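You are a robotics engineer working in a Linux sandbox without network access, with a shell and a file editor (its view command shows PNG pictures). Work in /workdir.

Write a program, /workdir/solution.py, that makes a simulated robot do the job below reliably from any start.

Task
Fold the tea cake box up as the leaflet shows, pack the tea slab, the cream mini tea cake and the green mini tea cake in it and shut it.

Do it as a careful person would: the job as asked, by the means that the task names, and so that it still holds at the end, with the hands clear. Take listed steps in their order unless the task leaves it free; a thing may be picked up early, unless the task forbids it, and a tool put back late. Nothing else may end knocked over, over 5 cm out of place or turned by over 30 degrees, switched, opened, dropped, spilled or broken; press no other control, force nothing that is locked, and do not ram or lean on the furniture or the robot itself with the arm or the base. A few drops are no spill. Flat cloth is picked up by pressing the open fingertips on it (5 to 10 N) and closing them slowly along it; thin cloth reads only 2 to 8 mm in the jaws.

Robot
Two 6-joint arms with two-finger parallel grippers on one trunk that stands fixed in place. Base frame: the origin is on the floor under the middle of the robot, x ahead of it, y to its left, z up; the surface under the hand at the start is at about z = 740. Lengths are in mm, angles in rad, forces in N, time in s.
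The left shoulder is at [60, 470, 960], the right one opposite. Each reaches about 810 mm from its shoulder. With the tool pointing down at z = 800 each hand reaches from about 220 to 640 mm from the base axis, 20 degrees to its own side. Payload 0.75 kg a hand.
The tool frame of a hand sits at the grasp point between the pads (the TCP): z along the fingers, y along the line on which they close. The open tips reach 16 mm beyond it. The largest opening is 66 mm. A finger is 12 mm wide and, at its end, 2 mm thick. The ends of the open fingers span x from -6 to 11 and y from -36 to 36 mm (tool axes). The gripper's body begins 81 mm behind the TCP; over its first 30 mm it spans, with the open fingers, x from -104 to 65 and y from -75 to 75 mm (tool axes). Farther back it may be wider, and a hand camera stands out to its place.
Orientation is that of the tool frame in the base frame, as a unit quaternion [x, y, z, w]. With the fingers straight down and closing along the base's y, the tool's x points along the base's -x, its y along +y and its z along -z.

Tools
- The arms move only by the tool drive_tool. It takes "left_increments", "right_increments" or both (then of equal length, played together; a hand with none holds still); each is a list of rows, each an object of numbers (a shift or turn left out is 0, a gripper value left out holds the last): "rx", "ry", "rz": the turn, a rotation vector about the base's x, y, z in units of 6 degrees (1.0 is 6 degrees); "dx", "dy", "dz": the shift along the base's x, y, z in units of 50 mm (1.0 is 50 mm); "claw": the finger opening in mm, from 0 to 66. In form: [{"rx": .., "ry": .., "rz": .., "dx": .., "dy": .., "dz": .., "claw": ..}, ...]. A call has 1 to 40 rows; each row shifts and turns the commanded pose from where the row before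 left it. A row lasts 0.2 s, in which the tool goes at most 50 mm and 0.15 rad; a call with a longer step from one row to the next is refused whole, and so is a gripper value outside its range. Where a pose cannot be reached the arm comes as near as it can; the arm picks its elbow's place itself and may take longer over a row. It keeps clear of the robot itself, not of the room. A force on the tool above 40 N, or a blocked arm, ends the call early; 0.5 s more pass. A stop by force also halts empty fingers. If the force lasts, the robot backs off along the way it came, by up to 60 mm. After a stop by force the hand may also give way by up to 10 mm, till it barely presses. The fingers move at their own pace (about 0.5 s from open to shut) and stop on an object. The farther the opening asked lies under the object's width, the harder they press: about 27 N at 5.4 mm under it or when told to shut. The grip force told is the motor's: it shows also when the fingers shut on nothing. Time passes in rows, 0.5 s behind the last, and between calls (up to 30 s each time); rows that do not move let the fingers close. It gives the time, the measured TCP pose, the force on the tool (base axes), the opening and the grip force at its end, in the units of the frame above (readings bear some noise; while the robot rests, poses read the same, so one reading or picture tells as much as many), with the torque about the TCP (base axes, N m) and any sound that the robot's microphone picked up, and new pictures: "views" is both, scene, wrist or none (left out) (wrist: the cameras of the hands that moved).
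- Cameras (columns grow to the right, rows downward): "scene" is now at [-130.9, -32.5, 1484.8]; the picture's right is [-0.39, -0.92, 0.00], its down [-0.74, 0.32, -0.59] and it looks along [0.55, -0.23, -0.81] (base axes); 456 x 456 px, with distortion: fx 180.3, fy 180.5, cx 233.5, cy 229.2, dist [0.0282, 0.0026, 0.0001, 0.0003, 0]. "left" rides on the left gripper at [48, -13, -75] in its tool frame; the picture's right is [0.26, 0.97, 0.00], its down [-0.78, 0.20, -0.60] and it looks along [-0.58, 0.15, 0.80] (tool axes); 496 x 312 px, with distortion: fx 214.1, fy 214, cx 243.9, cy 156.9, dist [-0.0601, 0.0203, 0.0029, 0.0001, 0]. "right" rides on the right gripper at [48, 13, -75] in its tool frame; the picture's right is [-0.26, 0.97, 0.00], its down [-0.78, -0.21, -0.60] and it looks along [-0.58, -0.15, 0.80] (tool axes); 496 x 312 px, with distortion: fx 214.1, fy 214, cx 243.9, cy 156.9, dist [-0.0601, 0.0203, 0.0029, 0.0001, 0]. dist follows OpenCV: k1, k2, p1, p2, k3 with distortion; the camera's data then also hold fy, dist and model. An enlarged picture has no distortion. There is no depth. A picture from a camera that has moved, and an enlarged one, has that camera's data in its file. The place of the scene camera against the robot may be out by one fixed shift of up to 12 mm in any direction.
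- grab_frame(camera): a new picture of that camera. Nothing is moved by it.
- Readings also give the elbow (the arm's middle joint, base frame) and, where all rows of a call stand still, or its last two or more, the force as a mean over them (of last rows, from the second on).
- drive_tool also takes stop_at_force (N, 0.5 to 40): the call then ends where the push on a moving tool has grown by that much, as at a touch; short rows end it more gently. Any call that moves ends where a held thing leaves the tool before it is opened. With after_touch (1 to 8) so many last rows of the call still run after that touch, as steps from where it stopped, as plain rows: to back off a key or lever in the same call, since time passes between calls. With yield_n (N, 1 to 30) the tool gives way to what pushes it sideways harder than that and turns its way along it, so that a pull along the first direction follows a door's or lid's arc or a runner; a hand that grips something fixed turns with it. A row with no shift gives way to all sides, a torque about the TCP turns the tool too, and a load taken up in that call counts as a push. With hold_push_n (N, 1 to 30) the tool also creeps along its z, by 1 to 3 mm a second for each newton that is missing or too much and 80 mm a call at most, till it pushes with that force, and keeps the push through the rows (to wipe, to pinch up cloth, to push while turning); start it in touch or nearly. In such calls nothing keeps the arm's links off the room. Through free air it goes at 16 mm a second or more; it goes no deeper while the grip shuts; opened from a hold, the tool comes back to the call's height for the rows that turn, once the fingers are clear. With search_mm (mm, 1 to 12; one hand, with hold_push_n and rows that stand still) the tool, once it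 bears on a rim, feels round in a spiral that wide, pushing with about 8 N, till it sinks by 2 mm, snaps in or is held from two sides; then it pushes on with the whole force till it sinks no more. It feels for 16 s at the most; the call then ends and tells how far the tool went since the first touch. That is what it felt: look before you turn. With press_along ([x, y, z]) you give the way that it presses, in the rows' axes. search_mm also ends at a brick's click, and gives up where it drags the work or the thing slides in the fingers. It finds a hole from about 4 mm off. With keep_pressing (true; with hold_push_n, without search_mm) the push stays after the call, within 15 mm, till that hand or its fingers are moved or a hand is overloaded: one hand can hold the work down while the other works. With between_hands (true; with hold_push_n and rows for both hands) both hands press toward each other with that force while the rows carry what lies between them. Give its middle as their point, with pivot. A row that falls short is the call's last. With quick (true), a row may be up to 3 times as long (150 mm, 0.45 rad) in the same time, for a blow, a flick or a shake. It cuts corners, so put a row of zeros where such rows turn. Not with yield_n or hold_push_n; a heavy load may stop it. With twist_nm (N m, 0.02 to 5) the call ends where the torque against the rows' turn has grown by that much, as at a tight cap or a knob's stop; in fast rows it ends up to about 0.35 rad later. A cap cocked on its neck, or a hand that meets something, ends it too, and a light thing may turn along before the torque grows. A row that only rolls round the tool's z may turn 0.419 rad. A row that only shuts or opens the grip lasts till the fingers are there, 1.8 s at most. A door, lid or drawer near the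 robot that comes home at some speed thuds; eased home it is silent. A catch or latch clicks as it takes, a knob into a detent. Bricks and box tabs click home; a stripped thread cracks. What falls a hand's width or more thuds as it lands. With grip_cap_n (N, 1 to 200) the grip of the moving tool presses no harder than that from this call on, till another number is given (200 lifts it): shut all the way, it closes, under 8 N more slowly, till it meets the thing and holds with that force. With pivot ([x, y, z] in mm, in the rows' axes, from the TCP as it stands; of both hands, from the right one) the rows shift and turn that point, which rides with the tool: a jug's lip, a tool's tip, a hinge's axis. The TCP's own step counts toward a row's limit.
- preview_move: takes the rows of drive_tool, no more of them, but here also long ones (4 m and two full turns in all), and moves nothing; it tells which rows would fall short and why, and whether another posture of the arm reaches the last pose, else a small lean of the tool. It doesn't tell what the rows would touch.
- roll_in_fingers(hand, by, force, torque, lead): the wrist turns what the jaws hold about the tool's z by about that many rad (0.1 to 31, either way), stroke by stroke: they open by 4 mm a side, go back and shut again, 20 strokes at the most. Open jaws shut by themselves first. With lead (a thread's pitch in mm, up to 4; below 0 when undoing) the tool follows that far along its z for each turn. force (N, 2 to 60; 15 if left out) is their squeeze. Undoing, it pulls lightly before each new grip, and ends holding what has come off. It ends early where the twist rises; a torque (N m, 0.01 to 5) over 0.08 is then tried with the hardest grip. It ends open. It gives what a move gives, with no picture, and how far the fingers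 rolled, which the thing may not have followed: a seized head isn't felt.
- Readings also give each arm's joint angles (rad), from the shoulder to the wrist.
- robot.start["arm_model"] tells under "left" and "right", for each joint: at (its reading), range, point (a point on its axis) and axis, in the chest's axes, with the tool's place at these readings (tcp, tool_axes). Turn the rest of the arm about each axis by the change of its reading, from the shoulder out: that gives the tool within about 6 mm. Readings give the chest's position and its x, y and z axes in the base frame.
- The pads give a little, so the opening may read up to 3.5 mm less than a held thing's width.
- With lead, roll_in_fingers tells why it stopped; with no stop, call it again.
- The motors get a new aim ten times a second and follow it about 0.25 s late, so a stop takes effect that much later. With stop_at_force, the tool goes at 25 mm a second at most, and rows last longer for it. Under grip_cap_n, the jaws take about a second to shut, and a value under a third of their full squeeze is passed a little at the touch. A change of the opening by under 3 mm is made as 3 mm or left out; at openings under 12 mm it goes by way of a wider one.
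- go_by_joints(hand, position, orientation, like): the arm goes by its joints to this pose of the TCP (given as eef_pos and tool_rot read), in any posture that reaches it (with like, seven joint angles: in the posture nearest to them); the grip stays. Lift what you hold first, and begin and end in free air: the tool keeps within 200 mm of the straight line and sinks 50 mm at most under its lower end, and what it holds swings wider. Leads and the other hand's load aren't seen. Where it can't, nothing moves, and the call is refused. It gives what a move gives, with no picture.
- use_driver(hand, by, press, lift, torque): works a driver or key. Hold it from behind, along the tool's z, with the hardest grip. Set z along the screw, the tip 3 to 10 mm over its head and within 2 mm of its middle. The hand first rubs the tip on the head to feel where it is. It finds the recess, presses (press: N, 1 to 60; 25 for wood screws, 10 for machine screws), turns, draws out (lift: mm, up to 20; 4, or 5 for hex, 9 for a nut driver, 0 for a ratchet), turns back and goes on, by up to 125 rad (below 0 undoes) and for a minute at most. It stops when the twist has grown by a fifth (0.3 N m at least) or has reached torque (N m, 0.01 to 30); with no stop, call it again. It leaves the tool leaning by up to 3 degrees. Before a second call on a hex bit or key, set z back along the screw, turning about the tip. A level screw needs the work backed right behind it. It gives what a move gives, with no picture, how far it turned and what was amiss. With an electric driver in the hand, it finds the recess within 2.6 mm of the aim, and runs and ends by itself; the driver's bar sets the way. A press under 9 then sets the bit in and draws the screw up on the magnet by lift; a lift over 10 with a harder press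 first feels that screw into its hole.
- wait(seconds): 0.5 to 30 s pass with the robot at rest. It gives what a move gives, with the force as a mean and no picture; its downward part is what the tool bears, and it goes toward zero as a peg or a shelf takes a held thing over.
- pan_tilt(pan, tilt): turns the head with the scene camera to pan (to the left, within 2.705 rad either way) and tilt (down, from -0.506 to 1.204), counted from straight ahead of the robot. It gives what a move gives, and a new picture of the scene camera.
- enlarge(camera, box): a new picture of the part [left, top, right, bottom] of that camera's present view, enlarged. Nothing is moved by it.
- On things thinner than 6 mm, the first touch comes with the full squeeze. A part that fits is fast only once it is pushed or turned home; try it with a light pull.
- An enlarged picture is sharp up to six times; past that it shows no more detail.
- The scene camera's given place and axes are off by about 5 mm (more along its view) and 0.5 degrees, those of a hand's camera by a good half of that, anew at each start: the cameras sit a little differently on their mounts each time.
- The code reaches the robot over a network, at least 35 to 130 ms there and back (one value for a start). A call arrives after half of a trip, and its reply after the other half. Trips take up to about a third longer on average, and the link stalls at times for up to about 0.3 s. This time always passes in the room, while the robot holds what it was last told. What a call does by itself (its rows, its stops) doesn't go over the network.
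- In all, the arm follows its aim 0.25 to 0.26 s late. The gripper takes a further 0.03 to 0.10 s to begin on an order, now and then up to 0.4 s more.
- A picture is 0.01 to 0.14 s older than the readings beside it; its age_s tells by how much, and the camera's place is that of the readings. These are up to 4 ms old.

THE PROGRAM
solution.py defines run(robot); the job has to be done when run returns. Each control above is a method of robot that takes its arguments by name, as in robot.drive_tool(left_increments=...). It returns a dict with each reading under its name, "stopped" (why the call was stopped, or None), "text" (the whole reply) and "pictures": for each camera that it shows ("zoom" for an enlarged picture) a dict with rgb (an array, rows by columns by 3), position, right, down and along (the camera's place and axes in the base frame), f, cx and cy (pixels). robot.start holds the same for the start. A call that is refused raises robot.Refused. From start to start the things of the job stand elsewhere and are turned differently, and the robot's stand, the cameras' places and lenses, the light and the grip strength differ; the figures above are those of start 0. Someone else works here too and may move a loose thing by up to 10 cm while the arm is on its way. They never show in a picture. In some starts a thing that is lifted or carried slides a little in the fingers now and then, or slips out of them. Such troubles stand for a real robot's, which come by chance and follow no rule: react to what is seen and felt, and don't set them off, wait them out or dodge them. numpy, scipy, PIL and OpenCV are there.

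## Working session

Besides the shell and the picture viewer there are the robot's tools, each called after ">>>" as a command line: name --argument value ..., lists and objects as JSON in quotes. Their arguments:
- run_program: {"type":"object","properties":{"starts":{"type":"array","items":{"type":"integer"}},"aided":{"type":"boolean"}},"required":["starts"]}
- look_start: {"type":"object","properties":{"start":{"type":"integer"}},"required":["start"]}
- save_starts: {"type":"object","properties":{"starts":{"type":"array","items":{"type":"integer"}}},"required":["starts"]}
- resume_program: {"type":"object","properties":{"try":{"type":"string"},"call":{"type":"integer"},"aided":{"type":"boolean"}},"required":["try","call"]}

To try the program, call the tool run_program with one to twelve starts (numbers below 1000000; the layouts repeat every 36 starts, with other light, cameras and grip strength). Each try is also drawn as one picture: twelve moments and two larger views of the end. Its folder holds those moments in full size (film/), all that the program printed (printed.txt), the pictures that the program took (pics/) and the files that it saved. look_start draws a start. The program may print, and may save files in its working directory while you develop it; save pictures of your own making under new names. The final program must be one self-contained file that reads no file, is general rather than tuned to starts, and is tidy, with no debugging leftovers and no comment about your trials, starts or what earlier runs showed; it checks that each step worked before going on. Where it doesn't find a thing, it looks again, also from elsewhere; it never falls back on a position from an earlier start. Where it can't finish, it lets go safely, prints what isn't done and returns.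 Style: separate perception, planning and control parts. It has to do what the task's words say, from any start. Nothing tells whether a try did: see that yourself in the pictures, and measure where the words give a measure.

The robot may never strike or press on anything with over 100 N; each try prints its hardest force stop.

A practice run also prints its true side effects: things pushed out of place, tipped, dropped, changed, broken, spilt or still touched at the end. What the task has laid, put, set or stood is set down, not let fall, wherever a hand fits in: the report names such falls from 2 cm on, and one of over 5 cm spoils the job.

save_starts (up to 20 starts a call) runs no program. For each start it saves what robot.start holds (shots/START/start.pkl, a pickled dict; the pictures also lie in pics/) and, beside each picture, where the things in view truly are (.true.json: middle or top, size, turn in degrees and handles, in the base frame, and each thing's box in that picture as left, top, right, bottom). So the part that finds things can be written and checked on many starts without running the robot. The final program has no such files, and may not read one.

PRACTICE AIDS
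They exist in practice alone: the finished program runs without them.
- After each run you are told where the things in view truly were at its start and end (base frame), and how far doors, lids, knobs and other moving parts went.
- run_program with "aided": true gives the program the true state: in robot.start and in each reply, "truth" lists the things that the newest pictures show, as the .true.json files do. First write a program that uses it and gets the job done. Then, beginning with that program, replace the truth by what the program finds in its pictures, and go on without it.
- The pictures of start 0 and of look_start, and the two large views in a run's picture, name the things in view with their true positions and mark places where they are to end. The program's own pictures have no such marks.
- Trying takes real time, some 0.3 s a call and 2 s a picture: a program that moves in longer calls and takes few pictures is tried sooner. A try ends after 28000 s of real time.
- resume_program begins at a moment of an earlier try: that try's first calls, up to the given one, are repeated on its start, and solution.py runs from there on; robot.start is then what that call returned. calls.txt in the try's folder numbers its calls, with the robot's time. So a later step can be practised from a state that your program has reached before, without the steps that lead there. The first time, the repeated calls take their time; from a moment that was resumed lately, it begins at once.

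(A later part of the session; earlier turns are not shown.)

```bash
cd /workdir && ls && ls dev runs | head -100 && cat dev/b.sh && cat dev/ops.py
```

```text
dev
pics
runs
shots
solution.py
start0
dev:
arm.py
b.sh
base.py
body.py
cam.py
con.py
ctl.py
dbg.py
dry.py
e1.py
e10.py
e11.py
e12.py
e13.py
e14.py
e15.py
e16.py
e17.py
e18.py
e2.py
e3.py
e4.py
e5.py
e6.py
e7.py
e8.py
e9.py
fit0.py
kin.py
m.py
ops.py

runs:
002_start5
003_start5
004_start5
005_start5
006_start5
007_start5
008_start5
009_start5
010_start5
011_start5
012_start5
013_start5
014_start5
015_start5
016_start5
017_start5
018_start11
018_start2
018_start9
019_start5
020_start5
021_start5
022_start5
023_start5
024_start5
025_start5
#!/bin/sh
# b.sh eN [RUN CALL]: build solution.py; with RUN CALL the controller state of that moment is embedded (for resume)
cd /workdir; cat dev/kin.py dev/body.py dev/con.py dev/dbg.py dev/ops.py dev/$1.py > solution.py
python3 - "$2" "$3" >> solution.py <<'E2'
import sys, pickle, glob
if not sys.argv[1]: print('RESUME = None'); sys.exit()
d=glob.glob(f'runs/{sys.argv[1]}_*')[0]
t=[float(l.split()[1]) for l in open(d+'/calls.txt') if l.split()[0]==sys.argv[2]][0]
st={e['h']:{k:list(map(float,e[k])) for k in ('q','sent','drag','force','tip') if k in e} for e in pickle.load(open(d+'/log.pkl','rb')) if e['t']<=t+.06}
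print('RESUME =',st)
E2
class Ops:
    def __init__(s, robot, holder=None):
        s.d = Driver(robot); s.L, s.R = s.d.hands; s.g = Dbg(s.d); s.g.head()
        if RESUME:
            for H in s.d.hands:
                for k, v in RESUME[H.name].items(): setattr(H, k, np.array(v))
        else: s.d.zero()
    def W(s, *p): return s.g.c + s.g.Rb @ vec(*p)
    def park(s, H, up=70):
        H.shift(vec(0, 30 * H.kin.side, up), pace=25, force=(0, 0, 0)); H.swing(vec(380, 240 * H.kin.side, 930), attitude(90 * H.kin.side, -90 * H.kin.side, 10))
    def hold(s, H, x, y, lean=28, F=18, high=70, claw=66, rot=None):
        H.tip = vec(-2.5, 0, 16)
        H.swing(s.W(x, y, high), s.g.Rb @ (attitude(90 * H.kin.side, -90 * H.kin.side, lean) if rot is None else rot), claw=claw); H.line(s.W(x, y, 15))
        H.line(s.W(x, y, 3), pace=4); H.shift(0 * Z, force=-F * Z, rows=3); s.g.rep(H, 'hold')
    def lift(s, H, up=25):
        H.shift(0 * X, force=(0, 0, 0), rows=2); H.shift(up * Z); s.park(H); s.g.rep(H, 'up')
    def drag(s, H, v):
        H.shift(0 * Z, force=-7 * Z, rows=2); H.shift(v, force=-7 * Z + 3 * unit(v), pace=5); H.shift(0 * Z, force=-7 * Z, rows=2); s.g.rep(H, 'drag')
    def crease(s, H, O, key, hinge, u, r, rot, tip, claw, T, F1, F2, depth=14, P=18, high=70, top=170, first=30, between=None):
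        g, d = s.g, s.d
        H.tip = tip; rot = g.Rb @ rot; u = g.Rb @ u
        ray = lambda a: u * cosd(a) + Z * sind(a)
        h = s.W(*hinge, 0)
        H.swing(h + u * (r + 8) + high * Z, rot, claw=claw); H.line(h + u * (r + 8) + 12 * Z)
        H.line(h + u * (r + 8) - 3 * Z, pace=3); H.shift(0 * Z, force=-4 * Z, rows=2); g.rep(H, 'down')
        h[2] = H.where()[0][2]
        def press(F):
            H.line(h + u * (r + 8), force=-2 * Z)
            H.line(h + u * (r - 1), force=-3 * u - 1.5 * Z, rows=4)
            H.line(h + u * r, force=-F * u, rows=3); O.shift(0 * Z, force=-P * Z + .5 * F * u, rows=3); g.rep(H, f'in {F}')
            return h + u * ((H.where()[0] - h) @ u - r)
        def polar(h):
            v = H.where()[0] - h
            return np.hypot(v @ u, v[2]), np.degrees(np.arctan2(v[2], v @ u))
        for attempt in range(3):
            F = F1 + 2 * attempt
            k = press(F)
            for a in [2, 5, 8, 11, 14, 17, 21, 25, *range(30, first + 1, 5)]: H.to(k + r * ray(a), force=-F * ray(.8 * a) + T * np.interp(a, [0, 10, 30], [0, .62, .95]) * ray(a + 90))
            g.rep(H, 'arc'); print('   polar', np.array(polar(k)))
            O.shift(0 * Z, force=-P * Z, rows=2)
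            H.line(k + (r + 3) * ray(first - 8), force=(0, 0, 0), rows=2); H.line(k + (r + 10) * ray(first / 2), rows=2); H.line(h + (r + 8) * u, pace=3); g.rep(H, 'off')
            if g.ang.get(key, 9) + (key == 'inn') * g.ang['top'] > 3: break
        if between: between()
        h = press(F2)
        for A in ([2, 5, 9, 14, 20, 26, 33, 40], [48, 56, 64, 74, 84, 94], list(np.linspace(105, top, 6).round())):
            for a in A:
                rr = r - np.interp(a, [30, 70], [0, depth]); Fr = np.interp(a, [25, 60], [F2, 0]); Ft = T * np.interp(a, [0, 15, 30, 90], [0, .6, .9, .6])
                f = -Fr * ray(a) + Ft * ray(a + 90)
                H.to(h + rr * ray(a) + 4 * Z * np.clip((a - 90) / 90, 0, 1), force=f); O.shift(0 * Z, force=-P * Z - .5 * (f @ u) * u)
            g.rep(H, f'push{a}')
        if top > 160: H.line(h - u * (r - depth) + 4 * Z, force=-15 * Z, rows=4); g.rep(H, 'flat')
        for a in range(top, 59, -15): H.to(h + (r - depth) * ray(a) + 4 * Z, force=(0, 0, 0))
        H.shift(12 * u + 60 * Z); g.rep(H, 'done')
    def ear(s, H, sx, sy, lean, r=47, nudge=False):
        g = s.g; Rb, c = g.Rb, g.c; H.tip = vec(2.5, 31.5 * sx * -sy, 16)
        rot = Rb @ attitude(90 * sy, -90 * sy, lean)
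        assert (rot @ H.tip) @ Rb[:, 0] * sx > 0
        def at(a, up=0):
            z = np.interp(a, [45, 90], [17, 28])
            hinge = vec(sx * np.interp(a, [45, 90, 130], [98, 99, 95]), sy * 63, z + up)
            return c + Rb @ (hinge + r * vec(-sx * sind(a), sy * cosd(a), 0))
        H.swing(at(-80, 70), rot, claw=66); H.line(at(-80)); g.rep(H, 'ear in')
        for A in (range(-65, 51, 12), range(60, 91, 10), range(100, 141, 10), (150, 160)):
            for a in A: H.to(at(a), force=1.5 * Rb @ vec(-sx * cosd(a), -sy * sind(a), 0) * (a > 0))
            g.rep(H, f'ear{a}')
        for a in (145, 130, 115): H.to(at(a), force=(0, 0, 0))
        H.shift(45 * Z)
        if nudge:
            p = lambda x, z: c + Rb @ vec(sx * x, sy * 15, z)
            H.line(p(125, 72)); H.line(p(125, 32)); H.line(p(96, 32), pace=6, force=-sx * Rb[:, 0]); g.rep(H, 'nudged'); H.line(p(115, 36), force=(0, 0, 0)); H.shift(40 * Z)
        g.rep(H, 'ear off')
    def jaws(s, H, outer, inner, force=None, rows=1):
        outer, inner = np.array(outer, float), np.array(inner, float); v = outer - inner
        H.tip = vec(2.5, 0, 16); claw = min(66, np.hypot(*v) + 3)
        H.line(s.W(0, *(outer + inner) / 2), s.g.Rb @ attitude(0, -90, np.degrees(np.arctan2(-v[1], v[0]))), force=force, claw=claw, rows=rows)
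    def double(s):
        d, L, R, g, W = s.d, s.L, s.R, s.g, s.W
        s.hold(R, 5, 82, rot=attitude(-90, 75, 34), claw=0, high=110)
        def between():
            R.shift(0 * X, force=(0, 0, 0), rows=2); R.shift(vec(0, -10, 20)); s.hold(R, 0, -12, high=25, claw=20)
        s.crease(L, R, 'inn', (0, 121), Y, 51, attitude(0, -90, 20), vec(2.5, 12.5, 16), 28, 6, 11, 5, first=40, between=between)
        L.tip = vec(2.5, 0, 16); att = lambda lean: g.Rb @ attitude(0, -90, lean)
        L.line(W(0, 123, 70), att(4), claw=45); L.line(W(0, 123, 32), att(0)); L.shift(0 * X, claw=0, rows=4); g.rep(L, 'grip')
        for phi in range(5, 46, 5): L.to(W(0, 66.5 + 57 * cosd(phi) - 2, 31.4 + 57 * sind(phi)), force=5 * Z)
        g.rep(L, 'lifted')
        L.line(W(0, 114, 54), force=(0, 0, 0)); L.shift(0 * X, claw=66, rows=3); g.rep(L, 'let go')
        R.shift(0 * X, force=(0, 0, 0), rows=2); R.shift(12 * Z); s.hold(R, 0, -50, high=15, claw=20)
    def roll(s):
        d, L, R, g, W = s.d, s.L, s.R, s.g, s.W
        at = lambda phi, r: vec(66.5 + r * cosd(phi) + 1.4 * sind(phi), 1.4 + r * sind(phi))
        reach = lambda lean: 63 * vec(-cosd(lean), sind(lean))
        for O, lean in ((vec(142, 40), 10), (vec(135, 6), 30), (at(8, 50), 30)): s.jaws(L, O, O + reach(lean))
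        for A in ((20, 30, 40, 50, 60, 70), (80, 89)):
            for phi in A:
                O = at(phi, np.interp(phi, [10, 50], [50, 44])); s.jaws(L, O, O + reach(np.interp(phi, [50, 90], [30, 48])), force=3 * (Z * cosd(phi) - g.Rb[:, 1] * sind(phi)))
            g.rep(L, f'raise{phi}')
    def tuck(s):
        d, L, R, g, W = s.d, s.L, s.R, s.g, s.W
        root = vec(64.5, 57); r = 42
        def pose(th, F):
            O = vec(68.5, np.interp(th, [55, 120, 180], [45, 30, 17])); I = root + np.interp(th, [55, 90], [46, r]) * vec(-sind(th), cosd(th)) + 1.4 * vec(cosd(th), sind(th))
            s.jaws(L, O, I, force=-F * Z, rows=2)
        def inner():
            p, rot = L.where(); p = g.Rb.T @ (p - rot[:, 1] * (L.opening / 2 - 1.5) * np.sign(rot[:, 1] @ g.Rb[:, 1]) - g.c); v = p[1:] - root
            return np.hypot(*v), np.degrees(np.arctan2(-v[0], v[1]))
        for th in (55, 70, 90): pose(th, (th > 80) * 4)
        g.rep(L, 'roll90'); F = 6
        for k in range(12):
            rr, th = inner(); print('   r, th', round(rr), round(th), 'open', L.opening, 'F', F)
            if th > 165: break
            pose(min(178, th + 12), F); g.rep(L, 'roll')
            if inner()[1] < th + 7: F = min(F + 4, 20)
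        L.shift(0 * X, claw=0, rows=4, force=-5 * Z); g.rep(L, 'pinch'); print(L.opening); g.zoom(W(0, 60, 20))
        L.shift(0 * X, claw=30, rows=3, force=0 * Z); g.rep(L, 'open'); L.shift(60 * Z); g.rep(L, 'up')
```

```bash
cd /workdir && cat dev/con.py dev/e18.py dev/dbg.py
```

```text
class Trouble(Exception):
    """A step did not go as planned."""


DOWN = np.diag([-1.0, 1.0, -1.0])


def attitude(facing, heading=0.0, lean=0.0):
    """Tool axes with the hand's camera block toward the bearing `facing` and the fingers
    leaning `lean` degrees from straight down toward the bearing `heading`."""
    return turnd(vec(sind(heading), -cosd(heading), 0), lean) @ turnd(Z, facing) @ DOWN


class Hand:
    """One arm. Turns poses into drive rows, making up for its soft, sticky joints."""

    JOINTS = [0, 1, 3, 4, 5, 6]
    SLACK = vec(4.9, 12.2, 8.9, 2.9, 3.0, 5.6) / 1000
    STIFFNESS = vec(69, 230, 225, 70, 40, 10)

    def __init__(self, name, reading):
        self.name = name
        self.kin = Kinematics(1 if name == 'left' else -1)
        self.fix_shift, self.fix_rot = np.zeros(3), np.eye(3)
        self.tip = vec(2.5, 0, 16)
        self.rows = []
        self.restart(reading)

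    def note(self, reading):
        self.read_rot = Rotation.from_quat(reading[self.name + '_tool_rot']).as_matrix()
        self.read_position = np.array(reading[self.name + '_eef_pos'], float)
        near = np.array(reading[self.name + '_joint angles'])[self.JOINTS]
        self.read_q = self.kin.inverse(self.read_position, self.read_rot, near)[0]
        self.opening = reading[self.name + '_opening']

    def restart(self, reading):
        """Take the measured pose as the commanded one, as the robot does after a stop."""
        self.note(reading)
        self.q, self.sent = self.read_q, self.read_q - self.kin.sag(self.read_q)
        self.drag, self.force = np.zeros(6), np.zeros(3)
        self.rows = []

    def pose_at(self, q):
        position, rot = self.kin.forward(q)
        true_rot = rot @ self.fix_rot
        return position + rot @ self.fix_shift + true_rot @ self.tip, true_rot

    def aim(self):
        return self.pose_at(self.q)

    def where(self):
        return self.pose_at(self.read_q)

    def solve(self, point, rot, near=None):
        read_rot = rot @ self.fix_rot.T
        q, short = self.kin.inverse(point - rot @ self.tip - read_rot @ self.fix_shift, read_rot, near)
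        if short > -3 or (q < self.kin.LIMITS[:, 0] + 0.03).any() or (q > self.kin.LIMITS[:, 1] - 0.03).any():
            raise Trouble(f'the {self.name} hand cannot reach {np.round(point)} {np.degrees(q)} {short}')
        return q

    def step(self, q, force=None, claw=None):
        """Queue the row that takes the joints to `q` while the tool pushes with `force`."""
        if force is not None:
            self.force = np.array(force, float)
        self.drag = np.clip(self.drag + (q - self.q) / 0.002, -1, 1)
        self.q = q
        sent = q - self.kin.sag(q) + self.SLACK * self.drag + self.kin.torques(q, self.force, self.aim()[0]) / self.STIFFNESS
        (p0, r0), (p1, r1) = self.kin.forward(self.sent), self.kin.forward(sent)
        self.sent = sent
        shift, spin = p1 - p0, rotvec(r1 @ r0.T)
        parts = int(max(np.linalg.norm(shift) / 48, np.linalg.norm(spin) / 0.145)) + 1
        row = dict(zip(('dx', 'dy', 'dz', 'rx', 'ry', 'rz'),
                       map(float, np.r_[shift / 50, np.degrees(spin) / 6] / parts)))
        if claw is not None:
            row['claw'] = float(claw)
        self.rows += [row] * parts

    def to(self, point, rot=None, force=None, claw=None):
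        self.step(self.solve(point, self.aim()[1] if rot is None else rot, self.q), force, claw)

    def line(self, point, rot=None, pace=15.0, force=None, claw=None, rows=1):
        """Queue a straight move at `pace` mm a row; the push changes evenly on the way."""
        p0, r0 = self.aim()
        f0 = self.force
        f1 = f0 if force is None else np.array(force, float)
        spin = np.zeros(3) if rot is None else rotvec(rot @ r0.T)
        count = max(rows, int(max(np.linalg.norm(point - p0) / pace, np.linalg.norm(spin) / 0.09)) + 1)
        for t in np.arange(1, count + 1) / count:
            self.to(p0 + (point - p0) * t, from_rotvec(spin * t) @ r0, f0 + (f1 - f0) * t, claw)

    def shift(self, by, **how):
        self.line(self.aim()[0] + by, **how)

    def swing(self, point, rot, claw=None):
        """Queue a move through free air along a straight line in joint space."""
        q0, q1 = self.q, self.solve(point, rot)
        poses = [self.kin.forward(q0 + (q1 - q0) * t) for t in np.linspace(0, 1, 11)]
        count = 2 + int(10 * max(max(np.linalg.norm(a[0] - b[0]) / 35, np.linalg.norm(rotvec(a[1] @ b[1].T)) / 0.125)
                                 for a, b in zip(poses, poses[1:])))
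        for t in np.arange(1, count + 1) / count:
            self.step(q0 + (q1 - q0) * t, np.zeros(3), claw)

    def trim(self):
        """Queue rows that take out what is left between the planned and the measured joints."""
        q, error = self.q, self.q - self.read_q
        self.q = q - error * (abs(error) > 0.002)
        self.step(q)
        self.step(q)


class Driver:
    """Plays the rows that the hands have queued."""

    def __init__(self, robot):
        self.robot = robot
        self.reading = robot.start
        self.left, self.right = self.hands = [Hand(name, robot.start) for name in ('left', 'right')]
        self.sounds = ''

    def go(self, **options):
        while any(hand.rows for hand in self.hands):
            count = min(40, max(len(hand.rows) for hand in self.hands))
            rows = {}
            for hand in self.hands:
                if hand.rows:
                    rows[hand.name + '_increments'] = (hand.rows + [{'dx': 0.0}] * count)[:count]
                    hand.rows = hand.rows[count:]
            self.reading = reading = self.robot.drive_tool(**rows, **options)
            self.sounds += ''.join(str(value) for key, value in reading.items() if 'sound' in key)
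            for hand in self.hands:
                hand.note(reading)
            if reading['stopped'] or any('reach' in key for key in reading):
                print('!!', reading['text'][:600])
                for hand in self.hands:
                    hand.restart(reading)
                raise Trouble(f"a move was cut short ({reading['stopped']})")

    def settle(self, *hands):
        self.go()
        for hand in hands:
            hand.trim()
        self.go()


    def zero(self):
        """Find where the robot's commanded poses lie, by a small slow move there and back."""
        self.go()
        errors = []
        for sign in (1, -1):
            for hand in self.hands:
                q = hand.q
                for t in (-3, -6, -5, -4, -3, -2, -1, 0):
                    hand.step(q + sign * t * vec(1, 1, -1, 1, 1, -1) * 0.006)
            self.go()
            errors.append([hand.read_q - hand.q for hand in self.hands])
        for hand, error in zip(self.hands, np.mean(errors, 0)):
            hand.sent = hand.sent + error
            print('zero', hand.name, error * 1000)
def run(robot):
    o = Ops(robot); d, L, R, g, W = o.d, o.L, o.R, o.g, o.W
    o.tuck(); o.park(L); d.go(); o.lift(R, 70); g.zoom(W(0, 0, 20))
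import cv2, json, pickle
np.set_printoptions(precision=1, suppress=True, linewidth=170)
def save(name, pic):
    cv2.imwrite(name + '.png', cv2.cvtColor(pic['rgb'], cv2.COLOR_RGB2BGR))
    json.dump({k: (v.tolist() if hasattr(v, 'tolist') else v) for k, v in pic.items() if k != 'rgb'}, open(name + '.json', 'w'))
SHORT = {'left side': 'FS', 'right side': 'NS', 'left front ear': 'Ffe', 'right front ear': 'Nfe', 'left back ear': 'Fbe', 'right back ear': 'Nbe', 'front wall': 'fw', 'wall top': 'top', 'inner wall': 'inn', 'back wall': 'bw', 'lid': 'lid', 'left lid wing': 'Fw', 'right lid wing': 'Nw', 'lid flap': 'flap'}
class Dbg:
    def __init__(s, d):
        s.d = d; s.robot = d.robot; s.n = 0; s.last = {}; s.ang = {}; s.pic = d.reading.get('pictures', {}).get('scene'); s.c = None; s.calls = 0
        s.take(d.reading)
    def take(s, r):
        for t in r.get('truth') or []:
            if t['name'] == 'tea cake box': s.c = vec(*t['centre'][:2], TABLE); s.yaw = (t['yaw'] % 360) - 180; s.tilt = t['tilt']; s.Rb = turnd(Z, s.yaw)
            elif 'now' in t and t['name'][13:] in SHORT: s.ang[SHORT[t['name'][13:]]] = t['now']
    def state(s, all=False):
        s.take(s.d.reading)
        now = dict(s.ang, box=(*s.c[:2].astype(int).tolist(), s.yaw, s.tilt))
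        o = ' '.join(f'{k}={v}' for k, v in now.items() if all or (v != s.last.get(k) if k == 'box' else abs(v - s.last.get(k, 0)) > .6))
            if k == 'box' or abs(v - s.last.get(k, 0)) > .6: s.last[k] = v
        snd, s.d.sounds = s.d.sounds, ''
        return o + (' SOUND ' + snd if snd else '')
    def rep(s, H, tag=''):
        s.d.go(); st = s.state()
        print(tag, H.name[0], s.Rb.T @ (H.where()[0] - s.c), 'e', s.Rb.T @ (H.where()[0] - H.aim()[0]), 'F', np.round(s.d.reading[H.name + '_force']).astype(int), st)
    def head(s, pan=0.15, tilt=0.95):
        r = s.robot.pan_tilt(pan=pan, tilt=tilt); s.pic = r['pictures']['scene']; s.take(r)
    def zoom(s, P, w=45):
        s.d.go()
        p = s.pic; d = np.array(P) - p['position']; z = d @ p['along']
        u, v = p['cx'] + p['f'] * (d @ p['right']) / z, p['cy'] + p['f'] * (d @ p['down']) / z
        r = s.robot.enlarge(camera='scene', box=[int(u - w), int(v - w), int(u + w), int(v + w)]); save(f'z{s.n:02d}', r['pictures']['zoom']); s.n += 1; s.take(r)
    def wrist(s, H):
        s.d.go()
        r = s.robot.grab_frame(camera=H.name); save(f'z{s.n:02d}', r['pictures'][H.name]); s.n += 1; s.take(r)

def tcp(H, q):
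    p, r = H.pose_at(q); return p - r @ H.tip, r
LOG = []
_step, _go = Hand.step, Driver.go
def step(self, q, force=None, claw=None):
    n = len(self.rows); _step(self, q, force, claw)
    self.claw = claw if claw is not None else getattr(self, 'claw', 66)
    self.trace = getattr(self, 'trace', []) + [(q, self.claw)] * (len(self.rows) - n)
def go(self, **o):
    T = [getattr(h, 'trace', []) or [(h.q, getattr(h, 'claw', 66))] for h in self.hands]
    if any(h.rows for h in self.hands):
        m = [1e3, 1e3, 1e3, 1e3]
        for i in range(max(map(len, T))):
            S = [t[min(i, len(t) - 1)] for t in T]
            B = [Body(h.kin.side, c) for h, (q, c) in zip(self.hands, S)]; P = [tcp(h, q) for h, (q, c) in zip(self.hands, S)]
            pts = [b.placed(p) for b, p in zip(B, P)]; A = np.vstack(pts)
            m[0] = min(m[0], B[0].gap(P[0], pts[1]), B[1].gap(P[1], pts[0]))
            m[1] = min(m[1], np.maximum(A[:, 0] - 185, A[:, 2] - 833).min())
            m[2] = min(m[2], *[np.degrees(abs(q[4])) for h, (q, c) in zip(self.hands, S) if h.rows])
            m[3] = min(m[3], *[p[b.points[:, 2] < -69][:, 2].min() - TABLE for p, b in zip(pts, B)])
        w = [f'{n}={v:.0f}' for n, v, lim in zip(('hands', 'plate', 'J5', 'low'), m, (20, 12, 15, 25)) if v < lim]
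        if w: print('   near:', *w)
    for h in self.hands: h.trace = []
    moved = [h for h in self.hands if h.rows]
    _go(self, **o)
    LOG.extend(dict(h=h.name, q=h.q, sent=h.sent, read=h.read_q, drag=h.drag, force=h.force, tip=h.tip, t=self.reading.get('time')) for h in self.hands)
    pickle.dump(LOG, open('log.pkl', 'wb'))
Hand.step, Driver.go = step, go
```

```bash
cd /workdir; cat dev/kin.py dev/body.py
```

```text
import numpy as np
from scipy.spatial.transform import Rotation

X, Y, Z = np.eye(3)
TABLE = 740.0


def vec(*values):
    return np.array(values, float)


def unit(v):
    return np.asarray(v, float) / np.linalg.norm(v)


def sind(degrees):
    return np.sin(np.radians(degrees))


def cosd(degrees):
    return np.cos(np.radians(degrees))


def turn(axis, angle):
    """Rotation matrix for `angle` (rad) about a unit axis."""
    x, y, z = axis
    cross = np.array([[0, -z, y], [z, 0, -x], [-y, x, 0]], float)
    return np.eye(3) + np.sin(angle) * cross + (1 - np.cos(angle)) * cross @ cross


def turnd(axis, degrees):
    return turn(axis, np.radians(degrees))


def rotvec(matrix):
    return Rotation.from_matrix(matrix).as_rotvec()


def from_rotvec(vector):
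    return Rotation.from_rotvec(vector).as_matrix()


class Kinematics:
    """Forward and closed-form inverse kinematics of one six-joint arm."""

    LIMITS = np.array([[-3.054, 3.054], [-1.815, 1.221], [0.035, 3.106],
                       [-3.054, 3.054], [-1.832, 2.199], [-3.054, 3.054]])
    UPPER, OFFSET, FORE, HAND = 300.0, 59.55, 300.0, 199.7

    def __init__(self, side):
        self.side = side
        self.shoulder = vec(60, 470 * side, 960)
        elbow = self.shoulder + vec(self.OFFSET, 0, self.UPPER)
        wrist = elbow + self.FORE * Z
        self.points = np.array([self.shoulder, self.shoulder, elbow, wrist, wrist, wrist])
        self.axes = np.array([-side * Z, Y, Y, -side * Z, Y, -side * Z])
        self.tcp = wrist + self.HAND * Z

    def chain(self, q):
        """TCP position, tool axes, and each joint's point and axis."""
        rot, shift, points, axes = np.eye(3), np.zeros(3), [], []
        for point, axis, angle in zip(self.points, self.axes, q):
            points.append(rot @ point + shift)
            axes.append(rot @ axis)
            step = turn(axis, angle)
            shift = shift + rot @ (point - step @ point)
            rot = rot @ step
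        return rot @ self.tcp + shift, rot, np.array(points), np.array(axes)

    def forward(self, q):
        return self.chain(q)[:2]

    def torques(self, q, force, point):
        """Joint torques (N m) that make the tool push with `force` at `point`."""
        _, _, points, axes = self.chain(q)
        return np.cross(axes, point - points) @ force / 1000

    def sag(self, q):
        """How far the arm's weight bends the joints past their aim."""
        upper = (self.OFFSET * np.cos(q[1]) + self.UPPER * np.sin(q[1])) / self.FORE
        fore = np.sin(q[1] + q[2])
        return vec(0, 21.4 * upper + 7.9 * fore, 11.8 * fore, 0, 0, 0) / 1000

    def inverse(self, position, rot, near=None):
        """Joint angles for a pose, and by how many mm the pose lies out of reach."""
        wrist = position - rot[:, 2] * self.HAND - self.shoulder
        upper = np.hypot(self.OFFSET, self.UPPER)
        crook = np.arctan2(self.OFFSET, self.UPPER)
        span = np.linalg.norm(wrist)
        bend = np.arccos(np.clip((span ** 2 - upper ** 2 - self.FORE ** 2) / (2 * upper * self.FORE), -1, 1))
        waist = -self.side * np.arctan2(wrist[1], wrist[0])
        lift = (np.arctan2(np.hypot(*wrist[:2]), wrist[2]) - crook
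                - np.arctan2(self.FORE * np.sin(bend), upper + self.FORE * np.cos(bend)))
        m = (turn(self.axes[0], waist) @ turn(Y, lift + bend + crook)).T @ rot
        q = vec(waist, lift, bend + crook, -self.side * np.arctan2(m[1, 2], m[0, 2]),
                np.arccos(np.clip(m[2, 2], -1, 1)), -self.side * np.arctan2(m[2, 1], -m[2, 0]))
        flipped = (q * [1, 1, 1, 1, -1, 1] + np.pi * vec(1, 1, 1, 2, 1, 2)) % (2 * np.pi) - np.pi
        if near is not None and abs(flipped - near).sum() < abs(q - near).sum():
            q = flipped
        return q, span - upper - self.FORE


class Body:
    """The room that a hand takes up, as blocks in its tool frame."""

    def __init__(self, side, opening=66.0):
        half = opening / 2
        blocks = [(-20, 30, -75, 75, -104, -75), (-116, -38, -22, 22, -138, -93), (-40, 36, -36, 36, -225, -104),
                  (36, 64, -13 * side - 12, -13 * side + 12, -94, -70)]
        for x0, x1, inner, outer, z0, z1 in ((-7, 10, -1, 5, 4, 16), (-13, 13, 0, 11, -11, 4), (-21, 17, 1, 20, -32, -11),
                                             (-27, 24, 3, 26, -75, -32)):
            blocks += [(x0, x1, half + inner, half + outer, z0, z1), (x0, x1, -half - outer, -half - inner, z0, z1)]
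        blocks = np.array(blocks, float)
        self.low, self.high = blocks[:, ::2], blocks[:, 1::2]
        points = []
        for low, high in zip(self.low, self.high):
            axes = [np.linspace(a, b, 2 + int((b - a) / 25)) for a, b in zip(low, high)]
            points.append(np.stack(np.meshgrid(*axes), -1).reshape(-1, 3))
        self.points = np.vstack(points)

    def gap(self, pose, points):
        """Least distance from the hand at `pose` (TCP, axes) to the points."""
        local = ((points - pose[0]) @ pose[1])[:, None]
        over = np.maximum(self.low - local, local - self.high)
        return (np.linalg.norm(np.maximum(over, 0), axis=2) + np.minimum(over.max(2), 0)).min()

    def placed(self, pose):
        return self.points @ pose[1].T + pose[0]
```

```bash
cd /workdir && cat dev/e16.py dev/e17.py && sed -i 's/^    o.tuck(); o.park/    L.tip = vec(2.5, 0, 16); R.tip = vec(-2.5, 0, 16)\n    o.tuck(); o.park/' dev/e18.py && sh dev/b.sh e18 025 85 && tail -3 solution.py | cut -c1-400; sed -n 80,90p runs/025_start5/calls.txt | cut -c1-200
```

```text
def run(robot):
    o = Ops(robot); d, L, R, g, W = o.d, o.L, o.R, o.g, o.W
    o.park(L, 0); o.park(R, 0); d.go()
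    o.hold(L, 0, 20, F=7); o.drag(L, vec(38, -42, 0)); L.shift(0 * Z, force=-18 * Z, rows=2)
    o.crease(R, L, 'NS', (-96.5, -35), -X, 50.5, turnd(Y, -10) @ attitude(-90, 90, 24), vec(-2.5, -31.5, 16), 66, 4.5, 10, 6)
    o.park(R); d.go(); o.drag(L, -66 * X); o.lift(L)
    o.hold(R, 0, -20)
    o.crease(L, R, 'FS', (96.5, 35), X, 50.5, turnd(Y, 10) @ attitude(90, -90, 24), vec(-2.5, -31.5, 16), 66, 4.5, 10, 6)
    o.park(L); d.go(); o.lift(R, 60)
    o.hold(L, 0, 95, F=12)
    o.ear(R, 1, -1, 25); o.ear(R, -1, -1, 0); o.park(R); d.go(); o.lift(L, 60)
    o.hold(R, 0, -110, F=12)
    o.ear(L, 1, 1, 15, nudge=True); o.ear(L, -1, 1, 0, nudge=True); o.park(L); d.go(); o.lift(R, 60)
    g.zoom(W(0, 0, 20))
def run(robot):
    o = Ops(robot); d, L, R, g, W = o.d, o.L, o.R, o.g, o.W
    o.double(); o.roll(); o.park(L); d.go(); o.lift(R, 70); g.zoom(W(0, 0, 20))
    L.tip = vec(2.5, 0, 16); R.tip = vec(-2.5, 0, 16)
    o.tuck(); o.park(L); d.go(); o.lift(R, 70); g.zoom(W(0, 0, 20))
RESUME = {'left': {'q': [0.6349592574101266, 0.4633700011287639, 2.0777850890787493, 1.639317315036104, 0.567528061251835, -0.7014163556501265], 'sent': [0.6412258082055852, 0.45627991482645835, 2.0763540658601416, 1.644917130362445, 0.5776034357378118, -0.7065005646712911], 'drag': [-1.0, 1.0, 1.0, 1.0, 1.0, -1.0], 'force': [0.36555234634157835, -2.9771849461647655, 0.05235721931185078]}, 'right'
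80 221.4 s drive_tool
81 223.9 s drive_tool
82 225.9 s drive_tool
83 229.4 s drive_tool
84 232.9 s drive_tool
85 233.9 s drive_tool
86 235.9 s drive_tool
87 237.3 s drive_tool
88 238.7 s drive_tool
89 240.2 s drive_tool
90 241.6 s drive_tool
```

>>> resume_program --try "025_start5" --call 85 --aided true

```text
start 5: the program crashed; ended at 245 s after 8 calls; force stops 0; side effects: cake box is still touched; cake box front is still touched; cake box inner is still touched; picture: runs/026_start5/film.png
truly, at the start (base frame, mm): tea cake box middle [394.0, 104.0, 741.0], turned 177.0 degrees; tea slab middle [381.0, -268.0, 750.0], turned 155.0 degrees; tea cake box inside top [393.0, 102.0, 743.0], turned 177.0 degrees; mini tea cake middle [490.0, -294.0, 750.0], turned -36.0 degrees; mini tea cake middle [350.0, -437.0, 750.0], turned 154.0 degrees; tea cake box back wall middle [389.0, 12.0, 741.0], turned to -0.0 degrees (shut 90.0, open 0.0); tea cake box right back ear middle [268.0, 19.0, 741.0], turned to 0.0 degrees (shut 90.0, open 0.0); tea cake box right side middle [272.0, 110.0, 741.0], turned to 0.0 degrees (shut 90.0, open 0.0); tea cake box lid middle [385.0, -74.0, 741.0], turned to -0.0 degrees (shut 90.0, open 0.0); tea cake box right lid wing middle [274.0, -71.0, 741.0], turned to 0.0 degrees (shut 90.0, open 0.0); tea cake box front wall middle [398.0, 196.0, 741.0], turned to -0.0 degrees (shut 90.0, open 0.0); tea cake box right front ear middle [277.0, 202.0, 741.0], turned to -0.0 degrees (shut 90.0, open 0.0); tea cake box left back ear middle [510.0, 7.0, 741.0], turned to 0.0 degrees (shut 90.0, open 0.0); tea cake box left side middle [515.0, 98.0, 741.0], turned to 0.0 degrees (shut 90.0, open 0.0); tea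 cake box wall top middle [400.0, 224.0, 741.0], turned to -0.0 degrees (shut 90.0, open 0.0); tea cake box left lid wing middle [495.0, -83.0, 741.0], turned to 0.0 degrees (shut 90.0, open 0.0)
truly, at the end (base frame, mm): tea cake box middle [370.0, 53.0, 742.0], turned -172.0 degrees; tea slab middle [384.0, -276.0, 750.0], turned 159.0 degrees; tea cake box inside top [370.0, 52.0, 743.0], turned -172.0 degrees; mini tea cake middle [490.0, -294.0, 750.0], turned -36.0 degrees; mini tea cake middle [350.0, -437.0, 750.0], turned 154.0 degrees; tea cake box inner wall middle [363.0, 109.0, 772.0], turned to 122.2 degrees (shut 90.0, open 0.0); tea cake box front wall middle [361.0, 119.0, 767.0], turned to 90.4 degrees (shut 90.0, open 0.0); tea cake box wall top middle [362.0, 117.0, 794.0], turned to 44.1 degrees (shut 90.0, open 0.0); tea cake box back wall middle [382.0, -38.0, 742.0], turned to 0.1 degrees (shut 90.0, open 0.0); tea cake box right front ear middle [294.0, 107.0, 768.0], turned to 89.9 degrees (shut 90.0, open 0.0); tea cake box right back ear middle [309.0, -20.0, 768.0], turned to 87.0 degrees (shut 90.0, open 0.0); tea cake box left back ear middle [448.0, -5.0, 768.0], turned to 79.8 degrees (shut 90.0, open 0.0); tea cake box right side middle [273.0, 41.0, 767.0], turned to 87.2 degrees (shut 90.0, open 0.0); tea cake box left side middle [467.0, 66.0, 767.0], turned to 87.2 degrees (shut 90.0, open 0.0); tea cake box lid middle [393.0, -123.0, 742.0], turned to -0.1 degrees (shut 90.0, open 0.0); tea cake box right lid wing middle [284.0, -141.0, 742.0], turned to 0.1 degrees (shut 90.0, open 0.0)
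truly, parts that move: tea cake box back wall turns from 90 (shut) to 0 (open) degrees: -0 at the start, -0.2 to 0.2 on the way, 0.1 at the end; tea cake box right back ear turns from 90 (shut) to 0 (open) degrees: 0 at the start, 0 to 87 on the way, 87 at the end; tea cake box right side turns from 90 (shut) to 0 (open) degrees: 0 at the start, 0 to 87.2 on the way, 87.2 at the end; tea cake box lid turns from 90 (shut) to 0 (open) degrees: -0 at the start, -0.2 to 0.1 on the way, -0.1 at the end; tea cake box right lid wing turns from 90 (shut) to 0 (open) degrees: 0 at the start, 0 to 0.1 on the way, 0.1 at the end; tea cake box front wall turns from 90 (shut) to 0 (open) degrees: -0 at the start, -0.1 to 91.3 on the way, 90.4 at the end; tea cake box right front ear turns from 90 (shut) to 0 (open) degrees: -0 at the start, -0 to 98.4 on the way, 89.9 at the end; tea cake box left back ear turns from 90 (shut) to 0 (open) degrees: 0 at the start, 0 to 79.9 on the way, 79.8 at the end
roll90 l [ 3.7 46.8 49.7] e [3.7 1.3 2.1] F [-3  5  7] inn=79.0 top=7.7 fw=88.8 Nbe=87.0 Fbe=79.9 Ffe=87.5 Nfe=89.4 NS=82.8 FS=76.9 box=(370, 53, 7.0, 0)
   r, th 41 85 open 54.2 F 6
roll l [ 4.3 46.5 46.6] e [4.3 0.9 2.3] F [-1  4  8] inn=84.8 fw=89.4 FS=78.1
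   r, th 41 92 open 52.0 F 6
roll l [ 4.8 46.1 44.5] e [4.8 0.1 3.5] F [-1  3  8] inn=87.8 fw=90.9 Nfe=94.2 FS=79.2
   r, th 42 97 open 51.5 F 10
roll l [ 5.3 46.2 41.4] e [ 5.3 -0.2  2.8] F [-1  3 12] inn=92.7 Nfe=98.4 FS=80.3
   r, th 42 103 open 49.8 F 14
roll l [-3.7 55.6 24.1] e [ -3.7   8.4 -11.8] F [-2  3  4] inn=117.2 top=13.8 fw=89.6 Nfe=89.5 NS=84.1 FS=84.1
   r, th 42 133 open 47.0 F 14
   near: hands=7
roll l [-2.3 56.2 20.1] e [-2.3  2.2 -3.8] F [-4  7 14] inn=119.7 top=28.8 NS=85.5 FS=85.5
   r, th 44 150 open 29.8 F 14
   near: hands=-2
!! time: 245.1
left_eef_pos: [362.5, 113.2, 765.4]
left_tool_rot: [-0.06, 0.993, 0.104, -0.012]
left_force: [1.2, -3.0, -0.7]
left_torque: [-0.15, -0.18, 0.02]
left_opening: 22.2
left_gripper_force: 3.5
left_joint angles: [0.909, 0.792, 0.0, 1.37, -0.105, 1.168, 1.079]
left_elbow: [217.0, 268.0, 1128.1]
right_eef_pos: [377.0, -2.2, 759.0]
right_tool_rot: [0.642, 0.727, 0.161, -0.183]
right_force: [-0.6, -0.1, 2.4]
right_torque: [0.04, -0.07, 0.02]
right_opening: 20.0
right_gripper_force: 0.0
right_joint angles: [0.85, 0.829, 0.0, 1.401, 0.613, 0.665, 1.854]
right_elbow: [232.9, -274.0, 1119.0]
le
Traceback (most recent call last):
  File "solution.py", line 470, in run
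    o.tuck(); o.park(L); d.go(); o.lift(R, 70); g.zoom(W(0, 0, 20))
    ~~~~~~^^
  File "solution.py", line 463, in tuck
    pose(min(178, th + 12), F); g.rep(L, 'roll')
                                ~~~~~^^^^^^^^^^^
  File "solution.py", line 312, in rep
    s.d.go(); st = s.state()
    ~~~~~~^^
  File "solution.py", line 349, in go
    _go(self, **o)
    ~~~^^^^^^^^^^^
  File "solution.py", line 266, in go
    raise Trouble(f"a move was cut short ({reading['stopped']})")
<run_path>.Trouble: a move was cut short (stopped in row 2 (left hand): the held thing left the tool; the commanded pose is now the measured one)
```

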